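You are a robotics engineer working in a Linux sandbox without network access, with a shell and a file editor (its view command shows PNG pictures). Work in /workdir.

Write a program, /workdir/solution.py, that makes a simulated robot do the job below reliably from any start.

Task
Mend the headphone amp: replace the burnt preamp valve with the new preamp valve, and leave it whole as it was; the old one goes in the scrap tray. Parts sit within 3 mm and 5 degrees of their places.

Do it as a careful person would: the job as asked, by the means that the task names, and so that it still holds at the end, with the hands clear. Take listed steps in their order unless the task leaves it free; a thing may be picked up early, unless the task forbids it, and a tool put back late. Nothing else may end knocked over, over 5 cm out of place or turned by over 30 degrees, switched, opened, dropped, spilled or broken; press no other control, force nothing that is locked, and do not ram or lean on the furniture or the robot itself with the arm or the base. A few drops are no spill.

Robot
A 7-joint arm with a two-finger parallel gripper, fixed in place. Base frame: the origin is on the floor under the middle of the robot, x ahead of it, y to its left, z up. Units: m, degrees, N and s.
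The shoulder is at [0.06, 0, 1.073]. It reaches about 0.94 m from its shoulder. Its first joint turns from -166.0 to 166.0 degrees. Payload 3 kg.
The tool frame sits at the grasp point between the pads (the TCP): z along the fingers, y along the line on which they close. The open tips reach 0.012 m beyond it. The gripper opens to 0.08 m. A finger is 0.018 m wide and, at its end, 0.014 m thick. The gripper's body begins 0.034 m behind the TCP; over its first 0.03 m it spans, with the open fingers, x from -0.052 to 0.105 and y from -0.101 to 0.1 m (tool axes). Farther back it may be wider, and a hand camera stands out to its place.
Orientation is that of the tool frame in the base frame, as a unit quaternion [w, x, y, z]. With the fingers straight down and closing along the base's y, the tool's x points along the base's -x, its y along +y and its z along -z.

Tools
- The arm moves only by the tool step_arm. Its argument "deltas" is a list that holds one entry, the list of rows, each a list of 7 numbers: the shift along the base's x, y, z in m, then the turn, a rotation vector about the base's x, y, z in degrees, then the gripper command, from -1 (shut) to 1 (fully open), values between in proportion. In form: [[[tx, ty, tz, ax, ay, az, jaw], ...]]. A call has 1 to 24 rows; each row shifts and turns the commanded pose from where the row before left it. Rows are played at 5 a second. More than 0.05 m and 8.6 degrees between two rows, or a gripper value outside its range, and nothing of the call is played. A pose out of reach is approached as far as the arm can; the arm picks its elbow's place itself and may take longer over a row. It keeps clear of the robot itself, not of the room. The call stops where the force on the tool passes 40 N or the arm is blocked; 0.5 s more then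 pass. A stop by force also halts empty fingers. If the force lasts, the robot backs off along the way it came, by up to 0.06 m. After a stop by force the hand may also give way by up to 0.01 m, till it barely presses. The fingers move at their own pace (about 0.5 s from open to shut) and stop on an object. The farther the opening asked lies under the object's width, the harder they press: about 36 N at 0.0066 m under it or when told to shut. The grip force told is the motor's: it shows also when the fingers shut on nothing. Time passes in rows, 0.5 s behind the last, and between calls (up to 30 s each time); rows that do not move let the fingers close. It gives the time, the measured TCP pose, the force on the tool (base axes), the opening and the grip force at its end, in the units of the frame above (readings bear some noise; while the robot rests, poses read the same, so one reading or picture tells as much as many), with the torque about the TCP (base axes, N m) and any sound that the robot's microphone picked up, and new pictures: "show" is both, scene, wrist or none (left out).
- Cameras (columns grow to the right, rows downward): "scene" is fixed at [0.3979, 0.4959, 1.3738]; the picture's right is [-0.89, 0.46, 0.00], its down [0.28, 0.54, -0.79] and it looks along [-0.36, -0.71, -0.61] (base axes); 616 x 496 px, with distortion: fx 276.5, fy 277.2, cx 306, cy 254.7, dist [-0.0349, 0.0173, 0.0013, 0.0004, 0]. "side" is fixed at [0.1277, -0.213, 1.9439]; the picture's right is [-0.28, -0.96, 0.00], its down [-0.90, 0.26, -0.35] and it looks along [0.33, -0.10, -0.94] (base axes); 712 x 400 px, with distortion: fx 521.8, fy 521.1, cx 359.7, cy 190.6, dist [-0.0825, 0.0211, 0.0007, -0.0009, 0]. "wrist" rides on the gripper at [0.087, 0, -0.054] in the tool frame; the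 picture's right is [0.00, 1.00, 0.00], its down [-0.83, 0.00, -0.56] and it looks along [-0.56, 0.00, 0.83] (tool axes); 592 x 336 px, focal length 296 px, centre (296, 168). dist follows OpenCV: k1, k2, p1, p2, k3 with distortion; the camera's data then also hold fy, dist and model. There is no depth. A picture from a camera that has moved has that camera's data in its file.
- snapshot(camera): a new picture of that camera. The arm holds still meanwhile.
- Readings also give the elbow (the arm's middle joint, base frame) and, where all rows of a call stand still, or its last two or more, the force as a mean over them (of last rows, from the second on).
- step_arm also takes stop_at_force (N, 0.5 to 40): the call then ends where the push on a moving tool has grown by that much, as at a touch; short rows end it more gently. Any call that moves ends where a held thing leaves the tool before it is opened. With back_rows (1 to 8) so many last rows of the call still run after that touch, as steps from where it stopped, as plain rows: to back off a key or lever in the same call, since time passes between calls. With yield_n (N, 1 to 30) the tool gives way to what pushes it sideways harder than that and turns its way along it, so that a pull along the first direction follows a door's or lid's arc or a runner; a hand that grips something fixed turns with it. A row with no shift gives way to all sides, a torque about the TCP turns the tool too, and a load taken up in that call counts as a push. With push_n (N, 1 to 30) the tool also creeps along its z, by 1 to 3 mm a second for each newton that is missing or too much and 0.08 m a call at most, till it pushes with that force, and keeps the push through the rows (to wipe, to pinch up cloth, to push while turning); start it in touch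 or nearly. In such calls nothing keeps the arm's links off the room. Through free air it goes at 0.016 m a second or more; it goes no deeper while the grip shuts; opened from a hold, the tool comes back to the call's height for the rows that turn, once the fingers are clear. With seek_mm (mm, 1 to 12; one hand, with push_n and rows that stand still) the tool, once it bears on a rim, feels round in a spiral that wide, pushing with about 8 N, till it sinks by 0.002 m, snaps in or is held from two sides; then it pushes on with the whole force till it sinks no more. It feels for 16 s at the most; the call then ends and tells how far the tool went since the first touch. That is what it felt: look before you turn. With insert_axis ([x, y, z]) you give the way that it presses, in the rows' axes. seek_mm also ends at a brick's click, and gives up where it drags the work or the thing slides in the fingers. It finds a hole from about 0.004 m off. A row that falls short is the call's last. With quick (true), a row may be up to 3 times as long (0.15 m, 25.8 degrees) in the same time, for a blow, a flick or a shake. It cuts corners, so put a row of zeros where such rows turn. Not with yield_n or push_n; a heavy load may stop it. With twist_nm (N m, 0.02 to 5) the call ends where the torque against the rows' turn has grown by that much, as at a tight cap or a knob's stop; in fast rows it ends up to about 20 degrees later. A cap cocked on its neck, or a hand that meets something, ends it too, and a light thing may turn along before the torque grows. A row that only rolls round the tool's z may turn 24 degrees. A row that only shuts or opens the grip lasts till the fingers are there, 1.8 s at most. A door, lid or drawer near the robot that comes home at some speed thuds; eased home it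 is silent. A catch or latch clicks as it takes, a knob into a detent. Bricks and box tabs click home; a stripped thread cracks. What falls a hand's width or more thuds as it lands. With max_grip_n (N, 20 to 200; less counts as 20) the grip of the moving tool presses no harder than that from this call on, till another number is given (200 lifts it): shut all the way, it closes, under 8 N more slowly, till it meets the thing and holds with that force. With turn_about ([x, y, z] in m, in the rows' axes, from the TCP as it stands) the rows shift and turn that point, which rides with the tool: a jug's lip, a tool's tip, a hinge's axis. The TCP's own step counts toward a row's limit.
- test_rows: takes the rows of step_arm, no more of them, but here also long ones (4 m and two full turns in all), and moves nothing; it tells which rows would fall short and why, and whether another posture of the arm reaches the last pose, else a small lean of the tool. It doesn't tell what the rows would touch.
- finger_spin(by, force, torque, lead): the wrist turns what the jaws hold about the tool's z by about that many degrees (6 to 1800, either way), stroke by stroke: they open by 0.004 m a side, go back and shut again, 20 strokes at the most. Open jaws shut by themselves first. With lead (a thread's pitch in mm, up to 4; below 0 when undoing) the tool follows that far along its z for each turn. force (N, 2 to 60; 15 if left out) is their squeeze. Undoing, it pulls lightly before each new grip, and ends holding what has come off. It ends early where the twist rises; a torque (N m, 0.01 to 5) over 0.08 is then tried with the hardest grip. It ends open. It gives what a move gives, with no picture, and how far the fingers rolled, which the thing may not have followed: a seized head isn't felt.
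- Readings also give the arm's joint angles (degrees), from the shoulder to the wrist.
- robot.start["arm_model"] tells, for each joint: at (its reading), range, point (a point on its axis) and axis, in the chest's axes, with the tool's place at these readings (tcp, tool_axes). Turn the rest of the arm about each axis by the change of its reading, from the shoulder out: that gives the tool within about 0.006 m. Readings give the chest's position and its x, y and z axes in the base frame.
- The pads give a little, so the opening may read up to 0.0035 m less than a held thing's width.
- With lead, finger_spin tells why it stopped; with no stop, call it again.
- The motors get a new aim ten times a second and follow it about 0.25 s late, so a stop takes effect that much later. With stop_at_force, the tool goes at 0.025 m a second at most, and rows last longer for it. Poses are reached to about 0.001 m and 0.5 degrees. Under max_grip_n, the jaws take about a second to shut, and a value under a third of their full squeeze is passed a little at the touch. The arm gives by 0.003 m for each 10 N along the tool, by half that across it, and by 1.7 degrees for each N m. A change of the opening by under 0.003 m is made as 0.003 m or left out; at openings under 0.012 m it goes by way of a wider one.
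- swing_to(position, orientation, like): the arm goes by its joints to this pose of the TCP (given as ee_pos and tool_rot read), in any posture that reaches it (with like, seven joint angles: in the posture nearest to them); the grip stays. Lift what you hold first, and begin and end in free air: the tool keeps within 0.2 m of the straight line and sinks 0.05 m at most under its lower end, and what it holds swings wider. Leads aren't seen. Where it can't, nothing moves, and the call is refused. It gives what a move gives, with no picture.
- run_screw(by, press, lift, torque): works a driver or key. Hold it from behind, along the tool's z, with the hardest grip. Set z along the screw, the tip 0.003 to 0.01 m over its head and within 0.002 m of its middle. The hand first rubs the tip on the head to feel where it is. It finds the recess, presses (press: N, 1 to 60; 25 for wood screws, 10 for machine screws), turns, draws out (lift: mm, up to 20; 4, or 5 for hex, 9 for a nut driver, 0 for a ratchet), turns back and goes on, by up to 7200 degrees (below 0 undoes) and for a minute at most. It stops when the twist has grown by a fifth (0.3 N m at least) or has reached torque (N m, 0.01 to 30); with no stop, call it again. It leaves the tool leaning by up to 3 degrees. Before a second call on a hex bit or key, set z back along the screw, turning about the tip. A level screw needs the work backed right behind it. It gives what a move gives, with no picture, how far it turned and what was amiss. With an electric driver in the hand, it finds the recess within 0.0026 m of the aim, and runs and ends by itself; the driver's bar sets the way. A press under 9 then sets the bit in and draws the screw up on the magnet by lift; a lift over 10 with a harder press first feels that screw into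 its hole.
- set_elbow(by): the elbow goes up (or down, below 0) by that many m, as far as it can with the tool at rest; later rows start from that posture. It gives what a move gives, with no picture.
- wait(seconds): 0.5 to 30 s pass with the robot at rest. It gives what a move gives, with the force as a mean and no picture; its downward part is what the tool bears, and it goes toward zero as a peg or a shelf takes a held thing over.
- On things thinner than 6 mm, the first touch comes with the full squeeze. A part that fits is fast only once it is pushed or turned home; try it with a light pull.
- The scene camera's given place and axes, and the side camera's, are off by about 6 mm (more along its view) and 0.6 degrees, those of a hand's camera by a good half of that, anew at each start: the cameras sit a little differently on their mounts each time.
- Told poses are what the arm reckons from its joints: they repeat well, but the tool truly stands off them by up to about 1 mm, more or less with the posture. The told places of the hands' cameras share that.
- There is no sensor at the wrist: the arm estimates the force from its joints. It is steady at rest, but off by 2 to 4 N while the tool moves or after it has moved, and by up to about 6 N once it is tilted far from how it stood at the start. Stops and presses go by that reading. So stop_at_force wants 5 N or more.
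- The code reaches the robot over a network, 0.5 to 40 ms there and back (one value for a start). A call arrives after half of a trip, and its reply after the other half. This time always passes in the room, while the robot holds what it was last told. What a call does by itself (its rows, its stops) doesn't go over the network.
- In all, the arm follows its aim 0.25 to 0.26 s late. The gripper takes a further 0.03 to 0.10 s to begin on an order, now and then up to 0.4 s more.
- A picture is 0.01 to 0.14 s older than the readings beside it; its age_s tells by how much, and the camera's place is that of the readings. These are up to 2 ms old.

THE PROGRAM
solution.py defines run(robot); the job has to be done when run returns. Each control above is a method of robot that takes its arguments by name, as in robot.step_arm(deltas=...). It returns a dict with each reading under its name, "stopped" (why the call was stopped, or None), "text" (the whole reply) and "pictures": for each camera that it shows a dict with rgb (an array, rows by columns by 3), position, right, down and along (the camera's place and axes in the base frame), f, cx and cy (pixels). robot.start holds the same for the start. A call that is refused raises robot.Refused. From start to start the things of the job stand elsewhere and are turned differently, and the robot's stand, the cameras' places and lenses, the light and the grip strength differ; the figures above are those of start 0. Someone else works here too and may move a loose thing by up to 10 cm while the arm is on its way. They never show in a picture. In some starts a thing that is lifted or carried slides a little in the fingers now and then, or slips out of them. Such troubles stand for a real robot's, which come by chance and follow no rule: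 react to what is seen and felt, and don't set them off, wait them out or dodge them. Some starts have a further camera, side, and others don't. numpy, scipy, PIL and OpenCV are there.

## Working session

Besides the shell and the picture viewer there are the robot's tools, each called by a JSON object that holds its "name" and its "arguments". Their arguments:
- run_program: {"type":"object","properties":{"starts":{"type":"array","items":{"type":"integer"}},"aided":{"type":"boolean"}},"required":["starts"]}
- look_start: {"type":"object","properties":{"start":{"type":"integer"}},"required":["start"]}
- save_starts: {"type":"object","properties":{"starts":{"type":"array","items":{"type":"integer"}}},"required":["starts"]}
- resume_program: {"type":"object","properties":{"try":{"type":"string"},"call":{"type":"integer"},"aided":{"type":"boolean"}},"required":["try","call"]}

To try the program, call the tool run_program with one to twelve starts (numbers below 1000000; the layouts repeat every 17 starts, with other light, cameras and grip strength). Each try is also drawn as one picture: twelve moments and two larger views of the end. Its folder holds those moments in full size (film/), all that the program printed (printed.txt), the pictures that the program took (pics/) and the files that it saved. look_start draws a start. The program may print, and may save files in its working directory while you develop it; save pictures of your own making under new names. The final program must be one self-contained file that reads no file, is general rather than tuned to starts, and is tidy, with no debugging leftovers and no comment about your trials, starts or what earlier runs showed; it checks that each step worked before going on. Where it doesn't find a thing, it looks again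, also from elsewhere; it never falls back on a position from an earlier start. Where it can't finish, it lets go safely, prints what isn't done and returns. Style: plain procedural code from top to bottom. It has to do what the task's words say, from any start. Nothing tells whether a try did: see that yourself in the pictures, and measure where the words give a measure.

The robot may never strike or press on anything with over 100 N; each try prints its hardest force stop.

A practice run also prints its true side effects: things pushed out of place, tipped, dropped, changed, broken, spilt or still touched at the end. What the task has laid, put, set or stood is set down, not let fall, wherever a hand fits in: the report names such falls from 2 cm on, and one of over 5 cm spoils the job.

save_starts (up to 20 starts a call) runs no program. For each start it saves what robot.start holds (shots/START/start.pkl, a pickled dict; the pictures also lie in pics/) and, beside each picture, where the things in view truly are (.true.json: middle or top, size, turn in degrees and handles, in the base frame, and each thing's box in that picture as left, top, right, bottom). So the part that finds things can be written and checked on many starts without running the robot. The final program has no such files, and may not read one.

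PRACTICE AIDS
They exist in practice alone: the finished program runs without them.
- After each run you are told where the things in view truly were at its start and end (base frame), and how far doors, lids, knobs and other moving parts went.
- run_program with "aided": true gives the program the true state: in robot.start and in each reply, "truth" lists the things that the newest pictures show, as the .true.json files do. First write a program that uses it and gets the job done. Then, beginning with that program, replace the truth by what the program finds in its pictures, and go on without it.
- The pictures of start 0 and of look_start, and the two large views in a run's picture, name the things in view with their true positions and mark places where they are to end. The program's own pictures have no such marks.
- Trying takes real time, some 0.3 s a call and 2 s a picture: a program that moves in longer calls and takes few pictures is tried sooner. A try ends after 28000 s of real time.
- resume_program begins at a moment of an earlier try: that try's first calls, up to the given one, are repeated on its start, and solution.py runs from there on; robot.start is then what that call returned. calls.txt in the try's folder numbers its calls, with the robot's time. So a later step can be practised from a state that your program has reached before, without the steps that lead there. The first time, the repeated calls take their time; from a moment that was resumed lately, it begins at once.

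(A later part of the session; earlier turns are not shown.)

{"name": "run_program", "arguments": {"starts": [17,18,19,20,21,22,23,24,25], "aided": true}}

```text
start 17: the program ran to its end; ended at 60 s after 45 calls; force stops 0; side effects: none; picture: runs/028_start17/film.png
truly, at the start (base frame, m): headphone amp middle [0.478, -0.61, 0.786], turned -132.0 degrees; valve shield middle [0.463, -0.596, 0.823], turned -132.0 degrees; valve guard middle [0.463, -0.596, 0.845], turned -132.0 degrees; power valve middle [0.497, -0.558, 0.829], turned -132.0 degrees; power valve middle [0.428, -0.635, 0.829], turned -132.0 degrees; new preamp valve middle [0.569, -0.161, 0.758], turned 12.0 degrees; burnt preamp valve middle [0.463, -0.596, 0.821], turned -132.0 degrees; scrap tray inside top [0.559, -0.051, 0.744], turned -89.0 degrees; cress seedling middle [0.2, -0.92, 0.913], turned 80.0 degrees
truly, at the end (base frame, m): headphone amp middle [0.478, -0.61, 0.786], turned -132.0 degrees; valve shield middle [0.463, -0.596, 0.823], turned -132.0 degrees; valve guard middle [0.463, -0.596, 0.845], turned -132.0 degrees; power valve middle [0.497, -0.558, 0.829], turned -132.0 degrees; power valve middle [0.428, -0.635, 0.829], turned -132.0 degrees; new preamp valve middle [0.569, -0.161, 0.758], turned 12.0 degrees; burnt preamp valve middle [0.463, -0.596, 0.821], turned -132.0 degrees; scrap tray inside top [0.559, -0.051, 0.744], turned -89.0 degrees; kitchen scale tare button middle [0.494, 0.345, 0.899], slid to -0.0 (shut 0.0, open 0.002); kitchen scale middle [0.58, 0.4, 0.889], turned -90.0 degrees; toaster browning dial middle [0.722, 0.4, 0.918], turned to 100.0 degrees (shut 0.0, open 250.0); toaster cancel button middle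 [0.725, 0.46, 0.918], slid to -0.0 (shut 0.0, open 0.002); toaster middle [0.862, 0.43, 0.975], turned -90.0 degrees
truly, parts that move: kitchen scale tare button slides from 0 (shut) to 2 (open) mm: -0 at the start, -0 to -0 on the way, -0 at the end; toaster browning dial turns from 0 (shut) to 250 (open) degrees: 100 at the start, 100 to 100 on the way, 100 at the end; toaster cancel button slides from 0 (shut) to 2 (open) mm: -0 at the start, -0 to -0 on the way, -0 at the end; toaster lever slides from 0 (shut) to 76 (open) mm: -0 at the start, -0 to -0 on the way, -0 at the end

start 18: the program ran to its end; ended at 56 s after 45 calls; force stops 0; side effects: none; picture: runs/028_start18/film.png
truly, at the start (base frame, m): headphone amp middle [0.804, 0.12, 0.786], turned -93.0 degrees; valve shield middle [0.783, 0.121, 0.823], turned -93.0 degrees; valve guard middle [0.783, 0.121, 0.845], turned -93.0 degrees; power valve middle [0.786, 0.173, 0.829], turned -93.0 degrees; power valve middle [0.78, 0.069, 0.829], turned -93.0 degrees; new preamp valve middle [0.5, 0.488, 0.758], turned 58.0 degrees; scrap tray inside top [0.412, 0.552, 0.744], turned -43.0 degrees; cress seedling middle [0.792, -0.297, 0.913], turned 125.0 degrees
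truly, at the end (base frame, m): headphone amp middle [0.804, 0.12, 0.786], turned -93.0 degrees; valve shield middle [0.783, 0.121, 0.823], turned -93.0 degrees; valve guard middle [0.783, 0.121, 0.845], turned -93.0 degrees; power valve middle [0.786, 0.173, 0.829], turned -93.0 degrees; power valve middle [0.78, 0.069, 0.829], turned -93.0 degrees; new preamp valve middle [0.5, 0.488, 0.758], turned 58.0 degrees; scrap tray inside top [0.412, 0.552, 0.744], turned -43.0 degrees; valve board middle [0.514, 0.452, 0.749], turned -41.0 degrees; scrap tray middle [0.412, 0.552, 0.752], turned -43.0 degrees

start 19: the program ran to its end; ended at 55 s after 45 calls; force stops 0; side effects: none; picture: runs/028_start19/film.png
truly, at the start (base frame, m): headphone amp middle [0.693, 0.039, 0.786], turned -40.0 degrees; valve shield middle [0.68, 0.024, 0.823], turned -40.0 degrees; valve guard middle [0.68, 0.024, 0.845], turned -40.0 degrees; power valve middle [0.639, 0.057, 0.829], turned -40.0 degrees; power valve middle [0.72, -0.01, 0.829], turned -40.0 degrees; new preamp valve middle [0.588, 0.445, 0.756], turned 125.0 degrees; scrap tray inside top [0.457, 0.512, 0.744], turned -45.0 degrees; valve board middle [0.539, 0.417, 0.749], turned -45.0 degrees; scrap tray middle [0.457, 0.512, 0.752], turned -45.0 degrees
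truly, at the end (base frame, m): headphone amp middle [0.693, 0.039, 0.786], turned -40.0 degrees; valve shield middle [0.68, 0.024, 0.823], turned -40.0 degrees; valve guard middle [0.68, 0.024, 0.845], turned -40.0 degrees; power valve middle [0.639, 0.057, 0.829], turned -40.0 degrees; power valve middle [0.72, -0.01, 0.829], turned -40.0 degrees; new preamp valve middle [0.588, 0.445, 0.756], turned 125.0 degrees; scrap tray inside top [0.457, 0.512, 0.744], turned -45.0 degrees
truly, parts that move: kitchen scale tare button slides from 0 (shut) to 2 (open) mm: -0 at the start, -0 to -0 on the way, -0 at the end

start 20: the program ran to its end; ended at 61 s after 45 calls; force stops 0; side effects: none; picture: runs/028_start20/film.png
truly, at the start (base frame, m): headphone amp middle [0.47, -0.503, 0.786], turned -103.0 degrees; valve shield middle [0.45, -0.498, 0.823], turned -103.0 degrees; valve guard middle [0.45, -0.498, 0.845], turned -103.0 degrees; power valve middle [0.462, -0.447, 0.829], turned -103.0 degrees; power valve middle [0.439, -0.549, 0.829], turned -103.0 degrees; new preamp valve middle [0.5, -0.252, 0.758], turned -43.0 degrees; burnt preamp valve middle [0.45, -0.498, 0.821], turned -103.0 degrees; scrap tray inside top [0.553, -0.12, 0.744], turned -91.0 degrees
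truly, at the end (base frame, m): headphone amp middle [0.47, -0.503, 0.786], turned -103.0 degrees; valve shield middle [0.45, -0.498, 0.823], turned -103.0 degrees; valve guard middle [0.45, -0.498, 0.845], turned -103.0 degrees; power valve middle [0.462, -0.447, 0.829], turned -103.0 degrees; power valve middle [0.439, -0.549, 0.829], turned -103.0 degrees; new preamp valve middle [0.5, -0.252, 0.758], turned -43.0 degrees; scrap tray inside top [0.553, -0.12, 0.744], turned -91.0 degrees; kitchen scale tare button middle [0.494, 0.295, 0.899], slid to -0.0 (shut 0.0, open 0.002); kitchen scale middle [0.58, 0.35, 0.889], turned -90.0 degrees; toaster browning dial middle [0.722, 0.35, 0.918], turned to 100.0 degrees (shut 0.0, open 250.0); toaster lever middle [0.831, 0.38, 1.006], slid to -0.0 (shut 0.0, open 0.076); toaster middle [0.862, 0.38, 0.975], turned -90.0 degrees
truly, parts that move: toaster browning dial turns from 0 (shut) to 250 (open) degrees: 100 at the start, 100 to 100 on the way, 100 at the end; kitchen scale tare button slides from 0 (shut) to 2 (open) mm: -0 at the start, -0 to -0 on the way, -0 at the end; toaster lever slides from 0 (shut) to 76 (open) mm: -0 at the start, -0 to -0 on the way, -0 at the end; toaster cancel button slides from 0 (shut) to 2 (open) mm: -0 at the start, -0 to -0 on the way, -0 at the end

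start 21: the program ran to its end; ended at 56 s after 45 calls; force stops 0; side effects: none; picture: runs/028_start21/film.png
truly, at the start (base frame, m): headphone amp middle [0.595, -0.452, 0.786], turned -155.0 degrees; valve shield middle [0.587, -0.433, 0.823], turned -155.0 degrees; valve guard middle [0.587, -0.433, 0.845], turned -155.0 degrees; power valve middle [0.634, -0.411, 0.829], turned -155.0 degrees; power valve middle [0.54, -0.456, 0.829], turned -155.0 degrees; new preamp valve middle [0.546, -0.18, 0.75], turned -102.0 degrees; scrap tray inside top [0.61, 0.04, 0.744], turned -80.0 degrees; valve board middle [0.58, -0.09, 0.749], turned -90.0 degrees; scrap tray middle [0.61, 0.04, 0.752], turned -80.0 degrees
truly, at the end (base frame, m): headphone amp middle [0.595, -0.452, 0.786], turned -155.0 degrees; valve shield middle [0.587, -0.433, 0.823], turned -155.0 degrees; valve guard middle [0.587, -0.433, 0.845], turned -155.0 degrees; power valve middle [0.634, -0.411, 0.829], turned -155.0 degrees; power valve middle [0.54, -0.456, 0.829], turned -155.0 degrees; new preamp valve middle [0.546, -0.18, 0.75], turned -102.0 degrees; scrap tray inside top [0.61, 0.04, 0.744], turned -80.0 degrees; kitchen scale tare button middle [0.544, 0.445, 0.899], slid to -0.0 (shut 0.0, open 0.002); kitchen scale middle [0.63, 0.5, 0.889], turned -90.0 degrees; toaster browning dial middle [0.772, 0.5, 0.918], turned to 100.0 degrees (shut 0.0, open 250.0); toaster cancel button middle [0.775, 0.56, 0.918], slid to -0.0 (shut 0.0, open 0.002); toaster lever middle [0.881, 0.53, 1.006], slid to -0.0 (shut 0.0, open 0.076)
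truly, parts that move: kitchen scale tare button slides from 0 (shut) to 2 (open) mm: -0 at the start, -0 to -0 on the way, -0 at the end; toaster browning dial turns from 0 (shut) to 250 (open) degrees: 100 at the start, 100 to 100 on the way, 100 at the end; toaster cancel button slides from 0 (shut) to 2 (open) mm: -0 at the start, -0 to -0 on the way, -0 at the end; toaster lever slides from 0 (shut) to 76 (open) mm: -0 at the start, -0 to -0 on the way, -0 at the end

start 22: the program ran to its end; ended at 56 s after 45 calls; force stops 0; side effects: none; picture: runs/028_start22/film.png
truly, at the start (base frame, m): headphone amp middle [0.494, -0.399, 0.786], turned -36.0 degrees; valve shield middle [0.482, -0.416, 0.823], turned -36.0 degrees; valve guard middle [0.482, -0.416, 0.845], turned -36.0 degrees; power valve middle [0.44, -0.386, 0.829], turned -36.0 degrees; power valve middle [0.524, -0.446, 0.829], turned -36.0 degrees; new preamp valve middle [0.551, -0.029, 0.759], turned -1.0 degrees; scrap tray inside top [0.549, 0.099, 0.744], turned -104.0 degrees
truly, at the end (base frame, m): headphone amp middle [0.494, -0.399, 0.786], turned -36.0 degrees; valve shield middle [0.482, -0.416, 0.823], turned -36.0 degrees; valve guard middle [0.482, -0.416, 0.845], turned -36.0 degrees; power valve middle [0.44, -0.386, 0.829], turned -36.0 degrees; power valve middle [0.524, -0.446, 0.829], turned -36.0 degrees; new preamp valve middle [0.551, -0.029, 0.759], turned -1.0 degrees; scrap tray inside top [0.549, 0.099, 0.744], turned -104.0 degrees; kitchen scale tare button middle [0.544, 0.495, 0.899], slid to -0.0 (shut 0.0, open 0.002); kitchen scale middle [0.63, 0.55, 0.889], turned -90.0 degrees; toaster browning dial middle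 [0.772, 0.55, 0.918], turned to 100.0 degrees (shut 0.0, open 250.0); toaster lever middle [0.881, 0.58, 1.006], slid to -0.0 (shut 0.0, open 0.076)
truly, parts that move: toaster browning dial turns from 0 (shut) to 250 (open) degrees: 100 at the start, 100 to 100 on the way, 100 at the end; kitchen scale tare button slides from 0 (shut) to 2 (open) mm: -0 at the start, -0 to -0 on the way, -0 at the end; heated propagator warmth selector turns from 0 (shut) to 150 (open) degrees: 0 at the start, 0 to 0 on the way, 0 at the end; toaster lever slides from 0 (shut) to 76 (open) mm: -0 at the start, -0 to -0 on the way, -0 at the end

start 23: the program ran to its end; ended at 54 s after 45 calls; force stops 0; side effects: none; picture: runs/028_start23/film.png
truly, at the start (base frame, m): headphone amp middle [0.582, -0.383, 0.786], turned -119.0 degrees; valve shield middle [0.564, -0.373, 0.823], turned -119.0 degrees; valve guard middle [0.564, -0.373, 0.845], turned -119.0 degrees; power valve middle [0.589, -0.328, 0.829], turned -119.0 degrees; power valve middle [0.538, -0.419, 0.829], turned -119.0 degrees; new preamp valve middle [0.625, -0.117, 0.756], turned 72.0 degrees; burnt preamp valve middle [0.564, -0.373, 0.821], turned -119.0 degrees; scrap tray inside top [0.619, -0.004, 0.744], turned -82.0 degrees; valve board middle [0.624, -0.143, 0.749], turned -88.0 degrees; scrap tray middle [0.619, -0.004, 0.752], turned -82.0 degrees
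truly, at the end (base frame, m): headphone amp middle [0.582, -0.383, 0.786], turned -119.0 degrees; valve shield middle [0.564, -0.373, 0.823], turned -119.0 degrees; valve guard middle [0.564, -0.373, 0.845], turned -119.0 degrees; power valve middle [0.589, -0.328, 0.829], turned -119.0 degrees; power valve middle [0.538, -0.419, 0.829], turned -119.0 degrees; new preamp valve middle [0.625, -0.117, 0.756], turned 72.0 degrees; burnt preamp valve middle [0.564, -0.373, 0.821], turned -119.0 degrees; scrap tray inside top [0.619, -0.004, 0.744], turned -82.0 degrees; kitchen scale tare button middle [0.544, 0.395, 0.899], slid to -0.0 (shut 0.0, open 0.002); kitchen scale middle [0.63, 0.45, 0.889], turned -90.0 degrees; toaster browning dial middle [0.772, 0.45, 0.918], turned to 100.0 degrees (shut 0.0, open 250.0); toaster cancel button middle [0.775, 0.51, 0.918], slid to -0.0 (shut 0.0, open 0.002); toaster lever middle [0.881, 0.48, 1.006], slid to -0.0 (shut 0.0, open 0.076)
truly, parts that move: kitchen scale tare button slides from 0 (shut) to 2 (open) mm: -0 at the start, -0 to -0 on the way, -0 at the end; toaster browning dial turns from 0 (shut) to 250 (open) degrees: 100 at the start, 100 to 100 on the way, 100 at the end; toaster cancel button slides from 0 (shut) to 2 (open) mm: -0 at the start, -0 to -0 on the way, -0 at the end; toaster lever slides from 0 (shut) to 76 (open) mm: -0 at the start, -0 to -0 on the way, -0 at the end

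start 24: the program ran to its end; ended at 53 s after 45 calls; force stops 0; side effects: none; picture: runs/028_start24/film.png
truly, at the start (base frame, m): headphone amp middle [0.77, 0.212, 0.786], turned -65.0 degrees; valve shield middle [0.751, 0.203, 0.823], turned -65.0 degrees; valve guard middle [0.751, 0.203, 0.845], turned -65.0 degrees; power valve middle [0.729, 0.25, 0.829], turned -65.0 degrees; power valve middle [0.773, 0.156, 0.829], turned -65.0 degrees; new preamp valve middle [0.482, 0.446, 0.75], turned -50.0 degrees; scrap tray inside top [0.402, 0.448, 0.744], turned -23.0 degrees; scrap tray middle [0.402, 0.448, 0.752], turned -23.0 degrees; valve board middle [0.514, 0.379, 0.749], turned -23.0 degrees; kitchen scale tare button middle [0.105, 0.735, 0.899], slid to -0.0 (shut 0.0, open 0.002)
truly, at the end (base frame, m): headphone amp middle [0.77, 0.212, 0.786], turned -65.0 degrees; valve shield middle [0.751, 0.203, 0.823], turned -65.0 degrees; valve guard middle [0.751, 0.203, 0.845], turned -65.0 degrees; power valve middle [0.729, 0.25, 0.829], turned -65.0 degrees; power valve middle [0.773, 0.156, 0.829], turned -65.0 degrees; new preamp valve middle [0.482, 0.446, 0.75], turned -50.0 degrees; scrap tray inside top [0.402, 0.448, 0.744], turned -23.0 degrees
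truly, parts that move: kitchen scale tare button slides from 0 (shut) to 2 (open) mm: -0 at the start, -0 to -0 on the way, -0 at the end

start 25: the program ran to its end; ended at 60 s after 45 calls; force stops 0; side effects: none; picture: runs/028_start25/film.png
truly, at the start (base frame, m): headphone amp middle [0.797, 0.173, 0.786], turned -46.0 degrees; valve shield middle [0.783, 0.159, 0.823], turned -46.0 degrees; valve guard middle [0.783, 0.159, 0.845], turned -46.0 degrees; power valve middle [0.746, 0.196, 0.829], turned -46.0 degrees; power valve middle [0.819, 0.121, 0.829], turned -46.0 degrees; new preamp valve middle [0.561, 0.389, 0.76], turned 171.0 degrees; scrap tray inside top [0.455, 0.453, 0.744], turned -47.0 degrees; scrap tray middle [0.455, 0.453, 0.752], turned -47.0 degrees; valve board middle [0.55, 0.348, 0.749], turned -57.0 degrees
truly, at the end (base frame, m): headphone amp middle [0.797, 0.173, 0.786], turned -46.0 degrees; valve shield middle [0.783, 0.159, 0.823], turned -46.0 degrees; valve guard middle [0.783, 0.159, 0.845], turned -46.0 degrees; power valve middle [0.746, 0.196, 0.829], turned -46.0 degrees; power valve middle [0.819, 0.121, 0.829], turned -46.0 degrees; new preamp valve middle [0.561, 0.389, 0.76], turned 171.0 degrees; scrap tray inside top [0.455, 0.453, 0.744], turned -47.0 degrees
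truly, parts that move: kitchen scale tare button slides from 0 (shut) to 2 (open) mm: -0 at the start, -0 to -0 on the way, -0 at the end
```

{"name": "run_program", "arguments": {"starts": [26,27,62,29,64,31,32,33], "aided": true}}

```text
start 26: the program ran to its end; ended at 59 s after 45 calls; force stops 0; side effects: none; picture: runs/029_start26/film.png
truly, at the start (base frame, m): headphone amp middle [0.74, -0.005, 0.786], turned -11.0 degrees; valve shield middle [0.737, -0.026, 0.823], turned -11.0 degrees; valve guard middle [0.737, -0.026, 0.845], turned -11.0 degrees; power valve middle [0.686, -0.016, 0.829], turned -11.0 degrees; power valve middle [0.788, -0.035, 0.829], turned -11.0 degrees; new preamp valve middle [0.581, 0.34, 0.756], turned 132.0 degrees; scrap tray inside top [0.505, 0.424, 0.744], turned -35.0 degrees
truly, at the end (base frame, m): headphone amp middle [0.74, -0.005, 0.786], turned -11.0 degrees; valve shield middle [0.737, -0.026, 0.823], turned -11.0 degrees; valve guard middle [0.737, -0.026, 0.845], turned -11.0 degrees; power valve middle [0.686, -0.016, 0.829], turned -11.0 degrees; power valve middle [0.788, -0.035, 0.829], turned -11.0 degrees; new preamp valve middle [0.581, 0.34, 0.756], turned 132.0 degrees; scrap tray inside top [0.505, 0.424, 0.744], turned -35.0 degrees; scrap tray middle [0.505, 0.424, 0.752], turned -35.0 degrees; valve board middle [0.606, 0.33, 0.749], turned -48.0 degrees
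truly, parts that move: kitchen scale tare button slides from 0 (shut) to 2 (open) mm: -0 at the start, -0 to -0 on the way, -0 at the end; toaster browning dial turns from 0 (shut) to 250 (open) degrees: 100 at the start, 100 to 100 on the way, 100 at the end

start 27: the program ran to its end; ended at 64 s after 45 calls; force stops 0; side effects: none; picture: runs/029_start27/film.png
truly, at the start (base frame, m): headphone amp middle [0.829, 0.112, 0.786], turned -17.0 degrees; valve shield middle [0.823, 0.093, 0.823], turned -17.0 degrees; valve guard middle [0.823, 0.093, 0.845], turned -17.0 degrees; power valve middle [0.773, 0.108, 0.829], turned -17.0 degrees; power valve middle [0.873, 0.077, 0.829], turned -17.0 degrees; new preamp valve middle [0.573, 0.343, 0.757], turned 146.0 degrees; scrap tray inside top [0.474, 0.451, 0.744], turned -43.0 degrees
truly, at the end (base frame, m): headphone amp middle [0.829, 0.112, 0.786], turned -17.0 degrees; valve shield middle [0.823, 0.093, 0.823], turned -17.0 degrees; valve guard middle [0.823, 0.093, 0.845], turned -17.0 degrees; power valve middle [0.773, 0.108, 0.829], turned -17.0 degrees; power valve middle [0.873, 0.077, 0.829], turned -17.0 degrees; new preamp valve middle [0.573, 0.343, 0.757], turned 146.0 degrees; scrap tray inside top [0.474, 0.451, 0.744], turned -43.0 degrees; scrap tray middle [0.474, 0.451, 0.752], turned -43.0 degrees; valve board middle [0.544, 0.346, 0.749], turned -45.0 degrees
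truly, parts that move: kitchen scale tare button slides from 0 (shut) to 2 (open) mm: -0 at the start, -0 to -0 on the way, -0 at the end

start 62: the program ran to its end; ended at 62 s after 45 calls; force stops 0; side effects: none; picture: runs/029_start62/film.png
truly, at the start (base frame, m): headphone amp middle [0.654, -0.457, 0.786], turned -38.0 degrees; valve shield middle [0.642, -0.473, 0.823], turned -38.0 degrees; valve guard middle [0.642, -0.473, 0.845], turned -38.0 degrees; power valve middle [0.601, -0.441, 0.829], turned -38.0 degrees; power valve middle [0.682, -0.505, 0.829], turned -38.0 degrees; new preamp valve middle [0.527, -0.243, 0.756], turned -101.0 degrees; scrap tray inside top [0.564, -0.11, 0.744], turned -91.0 degrees; valve board middle [0.582, -0.246, 0.749], turned -100.0 degrees
truly, at the end (base frame, m): headphone amp middle [0.654, -0.457, 0.786], turned -38.0 degrees; valve shield middle [0.642, -0.473, 0.823], turned -38.0 degrees; valve guard middle [0.642, -0.473, 0.845], turned -38.0 degrees; power valve middle [0.601, -0.441, 0.829], turned -38.0 degrees; power valve middle [0.682, -0.505, 0.829], turned -38.0 degrees; new preamp valve middle [0.527, -0.243, 0.756], turned -101.0 degrees; scrap tray inside top [0.564, -0.11, 0.744], turned -91.0 degrees; kitchen scale tare button middle [0.544, 0.295, 0.899], slid to -0.0 (shut 0.0, open 0.002); kitchen scale middle [0.63, 0.35, 0.889], turned -90.0 degrees; toaster cancel button middle [0.775, 0.41, 0.918], slid to -0.0 (shut 0.0, open 0.002); toaster browning dial middle [0.772, 0.35, 0.918], turned to 100.0 degrees (shut 0.0, open 250.0); toaster lever middle [0.881, 0.38, 1.006], slid to -0.0 (shut 0.0, open 0.076)
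truly, parts that move: kitchen scale tare button slides from 0 (shut) to 2 (open) mm: -0 at the start, -0 to -0 on the way, -0 at the end; toaster browning dial turns from 0 (shut) to 250 (open) degrees: 100 at the start, 100 to 100 on the way, 100 at the end; toaster cancel button slides from 0 (shut) to 2 (open) mm: -0 at the start, -0 to -0 on the way, -0 at the end; toaster lever slides from 0 (shut) to 76 (open) mm: -0 at the start, -0 to -0 on the way, -0 at the end

start 29: the program ran to its end; ended at 58 s after 45 calls; force stops 0; side effects: none; picture: runs/029_start29/film.png
truly, at the start (base frame, m): headphone amp middle [0.738, -0.027, 0.786], turned -54.0 degrees; valve shield middle [0.721, -0.039, 0.823], turned -54.0 degrees; valve guard middle [0.721, -0.039, 0.845], turned -54.0 degrees; power valve middle [0.691, 0.003, 0.829], turned -54.0 degrees; power valve middle [0.752, -0.081, 0.829], turned -54.0 degrees; new preamp valve middle [0.579, 0.404, 0.758], turned 93.0 degrees; scrap tray inside top [0.502, 0.488, 0.744], turned -45.0 degrees
truly, at the end (base frame, m): headphone amp middle [0.738, -0.027, 0.786], turned -54.0 degrees; valve shield middle [0.721, -0.039, 0.823], turned -54.0 degrees; valve guard middle [0.721, -0.039, 0.845], turned -54.0 degrees; power valve middle [0.691, 0.003, 0.829], turned -54.0 degrees; power valve middle [0.752, -0.081, 0.829], turned -54.0 degrees; new preamp valve middle [0.579, 0.404, 0.758], turned 93.0 degrees; scrap tray inside top [0.502, 0.488, 0.744], turned -45.0 degrees
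truly, parts that move: kitchen scale tare button slides from 0 (shut) to 2 (open) mm: -0 at the start, -0 to -0 on the way, -0 at the end

start 64: the program ran to its end; ended at 56 s after 45 calls; force stops 0; side effects: none; picture: runs/029_start64/film.png
truly, at the start (base frame, m): headphone amp middle [0.684, -0.434, 0.786], turned -94.0 degrees; valve shield middle [0.664, -0.432, 0.823], turned -94.0 degrees; valve guard middle [0.664, -0.432, 0.845], turned -94.0 degrees; power valve middle [0.667, -0.381, 0.829], turned -94.0 degrees; power valve middle [0.661, -0.484, 0.829], turned -94.0 degrees; new preamp valve middle [0.552, -0.22, 0.759], turned -178.0 degrees; burnt preamp valve middle [0.664, -0.432, 0.821], turned -94.0 degrees; scrap tray inside top [0.564, -0.057, 0.744], turned -102.0 degrees
truly, at the end (base frame, m): headphone amp middle [0.684, -0.434, 0.786], turned -94.0 degrees; valve shield middle [0.664, -0.432, 0.823], turned -94.0 degrees; valve guard middle [0.664, -0.432, 0.845], turned -94.0 degrees; power valve middle [0.667, -0.381, 0.829], turned -94.0 degrees; power valve middle [0.661, -0.484, 0.829], turned -94.0 degrees; new preamp valve middle [0.552, -0.22, 0.759], turned -178.0 degrees; burnt preamp valve middle [0.664, -0.432, 0.821], turned -94.0 degrees; scrap tray inside top [0.564, -0.057, 0.744], turned -102.0 degrees; kitchen scale tare button middle [0.544, 0.345, 0.899], slid to -0.0 (shut 0.0, open 0.002); kitchen scale middle [0.63, 0.4, 0.889], turned -90.0 degrees; toaster browning dial middle [0.772, 0.4, 0.918], turned to 100.0 degrees (shut 0.0, open 250.0); toaster lever middle [0.881, 0.43, 1.006], slid to -0.0 (shut 0.0, open 0.076)
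truly, parts that move: kitchen scale tare button slides from 0 (shut) to 2 (open) mm: -0 at the start, -0 to -0 on the way, -0 at the end; toaster browning dial turns from 0 (shut) to 250 (open) degrees: 100 at the start, 100 to 100 on the way, 100 at the end; toaster lever slides from 0 (shut) to 76 (open) mm: -0 at the start, -0 to -0 on the way, -0 at the end; toaster cancel button slides from 0 (shut) to 2 (open) mm: -0 at the start, -0 to -0 on the way, -0 at the end

start 31: the program ran to its end; ended at 53 s after 45 calls; force stops 0; side effects: none; picture: runs/029_start31/film.png
truly, at the start (base frame, m): headphone amp middle [0.636, 0.301, 0.786], turned 1.0 degrees; valve shield middle [0.637, 0.28, 0.823], turned 1.0 degrees; valve guard middle [0.637, 0.28, 0.845], turned 1.0 degrees; power valve middle [0.585, 0.279, 0.829], turned 1.0 degrees; power valve middle [0.689, 0.281, 0.829], turned 1.0 degrees; new preamp valve middle [0.453, 0.408, 0.756], turned 46.0 degrees; scrap tray inside top [0.403, 0.536, 0.744], turned -54.0 degrees; valve board middle [0.474, 0.426, 0.749], turned -50.0 degrees; scrap tray middle [0.403, 0.536, 0.752], turned -54.0 degrees
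truly, at the end (base frame, m): headphone amp middle [0.636, 0.301, 0.786], turned 1.0 degrees; valve shield middle [0.637, 0.28, 0.823], turned 1.0 degrees; valve guard middle [0.637, 0.28, 0.845], turned 1.0 degrees; power valve middle [0.585, 0.279, 0.829], turned 1.0 degrees; power valve middle [0.689, 0.281, 0.829], turned 1.0 degrees; new preamp valve middle [0.453, 0.408, 0.756], turned 46.0 degrees; scrap tray inside top [0.403, 0.536, 0.744], turned -54.0 degrees
truly, parts that move: heated propagator warmth selector turns from 0 (shut) to 150 (open) degrees: 0 at the start, 0 to 0 on the way, 0 at the end

start 32: the program ran to its end; ended at 58 s after 45 calls; force stops 0; side effects: none; picture: runs/029_start32/film.png
truly, at the start (base frame, m): headphone amp middle [0.539, -0.569, 0.786], turned -150.0 degrees; valve shield middle [0.529, -0.551, 0.823], turned -150.0 degrees; valve guard middle [0.529, -0.551, 0.845], turned -150.0 degrees; power valve middle [0.574, -0.526, 0.829], turned -150.0 degrees; power valve middle [0.484, -0.577, 0.829], turned -150.0 degrees; new preamp valve middle [0.638, -0.119, 0.755], turned -137.0 degrees; scrap tray inside top [0.599, 0.042, 0.744], turned -83.0 degrees
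truly, at the end (base frame, m): headphone amp middle [0.539, -0.569, 0.786], turned -150.0 degrees; valve shield middle [0.529, -0.551, 0.823], turned -150.0 degrees; valve guard middle [0.529, -0.551, 0.845], turned -150.0 degrees; power valve middle [0.574, -0.526, 0.829], turned -150.0 degrees; power valve middle [0.484, -0.577, 0.829], turned -150.0 degrees; new preamp valve middle [0.638, -0.119, 0.755], turned -137.0 degrees; scrap tray inside top [0.599, 0.042, 0.744], turned -83.0 degrees; kitchen scale tare button middle [0.544, 0.445, 0.899], slid to -0.0 (shut 0.0, open 0.002); kitchen scale middle [0.63, 0.5, 0.889], turned -90.0 degrees; toaster browning dial middle [0.772, 0.5, 0.918], turned to 100.0 degrees (shut 0.0, open 250.0); toaster cancel button middle [0.775, 0.56, 0.918], slid to -0.0 (shut 0.0, open 0.002); toaster lever middle [0.881, 0.53, 1.006], slid to -0.0 (shut 0.0, open 0.076)
truly, parts that move: kitchen scale tare button slides from 0 (shut) to 2 (open) mm: -0 at the start, -0 to -0 on the way, -0 at the end; toaster browning dial turns from 0 (shut) to 250 (open) degrees: 100 at the start, 100 to 100 on the way, 100 at the end; toaster cancel button slides from 0 (shut) to 2 (open) mm: -0 at the start, -0 to -0 on the way, -0 at the end; toaster lever slides from 0 (shut) to 76 (open) mm: -0 at the start, -0 to -0 on the way, -0 at the end

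start 33: the program ran to its end; ended at 59 s after 45 calls; force stops 0; side effects: none; picture: runs/029_start33/film.png
truly, at the start (base frame, m): headphone amp middle [0.76, 0.048, 0.786], turned -21.0 degrees; valve shield middle [0.752, 0.029, 0.823], turned -21.0 degrees; valve guard middle [0.752, 0.029, 0.845], turned -21.0 degrees; power valve middle [0.704, 0.047, 0.829], turned -21.0 degrees; power valve middle [0.801, 0.01, 0.829], turned -21.0 degrees; new preamp valve middle [0.689, 0.396, 0.758], turned 12.0 degrees; scrap tray inside top [0.585, 0.492, 0.744], turned -51.0 degrees
truly, at the end (base frame, m): headphone amp middle [0.76, 0.048, 0.786], turned -21.0 degrees; valve shield middle [0.752, 0.029, 0.823], turned -21.0 degrees; valve guard middle [0.752, 0.029, 0.845], turned -21.0 degrees; power valve middle [0.704, 0.047, 0.829], turned -21.0 degrees; power valve middle [0.801, 0.01, 0.829], turned -21.0 degrees; new preamp valve middle [0.689, 0.396, 0.758], turned 12.0 degrees; scrap tray inside top [0.585, 0.492, 0.744], turned -51.0 degrees; scrap tray middle [0.585, 0.492, 0.752], turned -51.0 degrees
truly, parts that move: kitchen scale tare button slides from 0 (shut) to 2 (open) mm: -0 at the start, -0 to -0 on the way, -0 at the end
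```

```bash
cd /workdir; cat sh.py; cat build.sh; ls runs | tail -20
```

```text
import sys,pickle,traceback
src=open('final.py').read(); exec(src)
np.set_printoptions(precision=2, suppress=True, linewidth=170)
def vload(run,n,state=True):
    d=pickle.load(open(f'{run}/v{n:03d}.pkl','rb')); d['rgb']=d['rgb'].astype('f4'); d['tones']=tones(d['rgb'])
    if state:
        PLACE.clear(); PLACE.update(d['PLACE']); S['mount']=d['mount']; S['tool']=d['tool']; S['bench colour']=d['bench']
    return d
def draw(view,names,sc=2):
    im=cv2.resize((255*(view['rgb'][...,::-1]/255)**.8).astype('u1'),None,fx=sc,fy=sc,interpolation=cv2.INTER_CUBIC)
    for k in names:
        try:
            for u in project(view,camera(view),outline(view,k)[0]): cv2.circle(im,tuple(np.round((u+.5)*sc-.5).astype(int)),0 if sc<4 else 1,(0,255,0),-1)
        except Exception: pass
    return im
def crop(view,name,sc=4,w=400,h=400,ov=True):
    im=np.pad(draw(view,[name] if ov else [],sc),((h,h),(w,w),(0,0))); c=(project(view,camera(view),carry(where(name,view['tool']),MIDDLE[name])).clip(0,[592,336])*sc).astype(int)+[w,h]
    return im[c[1]-h//2:c[1]+h//2,c[0]-w//2:c[0]+w//2]
def tile(ims,cols,out='tmp/m.png'):
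    ims=list(ims)
    while len(ims)%cols: ims.append(np.zeros_like(ims[0]))
    cv2.imwrite(out,np.vstack([np.hstack(ims[i:i+cols]) for i in range(0,len(ims),cols)]))

def setup(run,n):
    """state as at picture n of a run, with the chart of the pictures so far"""
    st=pickle.load(open('shots/0/start.pkl','rb')); note(st)
    S['arm']={k: np.array(v) for k,v in st["arm_model"].items()}; S['chest']=np.array(st['chest position']); S['shoulder']=S['chest']+S['arm']['point'][1]
    S['plan']=plan_grid((0.4,0),0.9,CELL); S['chart']=np.zeros(S['plan'].shape,'f4'); S['shunned']=[]; S['votes']=0.0; S['bumps']=[]; S['unsure']=set(); S['side moves']=0
    vs=[vload(run,k,False) for k in range(n+1)]; vload(run,n); S['survey']=vs[:4]; S['gap']=.08
    chart([v for v in vs if v['gap']>.07]); return vs

import json,glob
from PIL import Image
def pview(run,n,gap=0.08):
    """a view from the pictures that a plain run keeps"""
    p=json.load(open(f'{run}/pics/{n:03d}_wrist.json')); rgb=np.array(Image.open(f'{run}/pics/{n:03d}_wrist.png').convert('RGB')).astype('f4')
    axes=np.column_stack([p[k] for k in ('right','down','along')]); tool=np.eye(4)
    tool[:3,:3]=Rotation.from_matrix(axes@MOUNT[:3,:3].T).as_matrix(); tool[:3,3]=np.array(p['position'])-tool[:3,:3]@MOUNT[:3,3]
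    return dict(rgb=rgb,tones=tones(rgb),tool=tool,gap=gap,f=p['f'],centre=np.array([p['cx'],p['cy']])-.5)
def pnums(run): return [int(f.split('/')[-1][:3]) for f in sorted(glob.glob(run+'/pics/*_wrist.png'))][1:]
def pstart(run,names=(*FIXTURES,'new')):
    """replay the first looks of a plain run; gives the picture numbers that are left"""
    global close_views, pictures_from
    st=pickle.load(open('shots/0/start.pkl','rb')); note(st); S.pop('bench colour',None); S.pop('survey',None)
    S['arm']={k: np.array(v) for k,v in st["arm_model"].items()}; S['chest']=np.array(st['chest position']); S['shoulder']=S['chest']+S['arm']['point'][1]
    S['plan']=plan_grid((0.4,0),0.9,CELL); S['chart']=np.zeros(S['plan'].shape,'f4'); S['shunned']=[]; S['bumps']=[]; S['unsure']={*FIXTURES,'new'}; S['side moves']=0; S['mount']=MOUNT
    PLACE.clear(); PLACE.update({name: ("room", np.eye(4)) for name in (*FIXTURES, "new")}); PLACE.update({name: HOMES[name][0] for name in ("old", "shield", "guard")})
    left=pnums(run)
    def pictures_from(stations): return [pview(run,left.pop(0)) for _ in stations]
    def close_views(target,count,distance):
        v=pictures_from(range(count)); chart(v); return v
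    survey()
    for n in names: locate(n)
    return left
def cached(tag):
    d=pickle.load(open(f'tmp/cache/{tag}.pkl','rb')); PLACE.clear(); PLACE.update(d['PLACE']); S.update(d['S']); S['survey']=[pview('runs/'+tag,n) for n in pnums('runs/'+tag)[:4]]; return d
#!/bin/sh
cd /workdir; cat src/a_models.py src/b_vision.py src/c_arm.py src/d_look.py src/e_job.py > final.py
if [ "$1" = final ]; then cp final.py solution.py; else cat final.py dev.py > solution.py; fi
python -m py_compile solution.py && wc -l final.py
027_start65
027_start66
027_start67
028_start17
028_start18
028_start19
028_start20
028_start21
028_start22
028_start23
028_start24
028_start25
029_start26
029_start27
029_start29
029_start31
029_start32
029_start33
029_start62
029_start64
```

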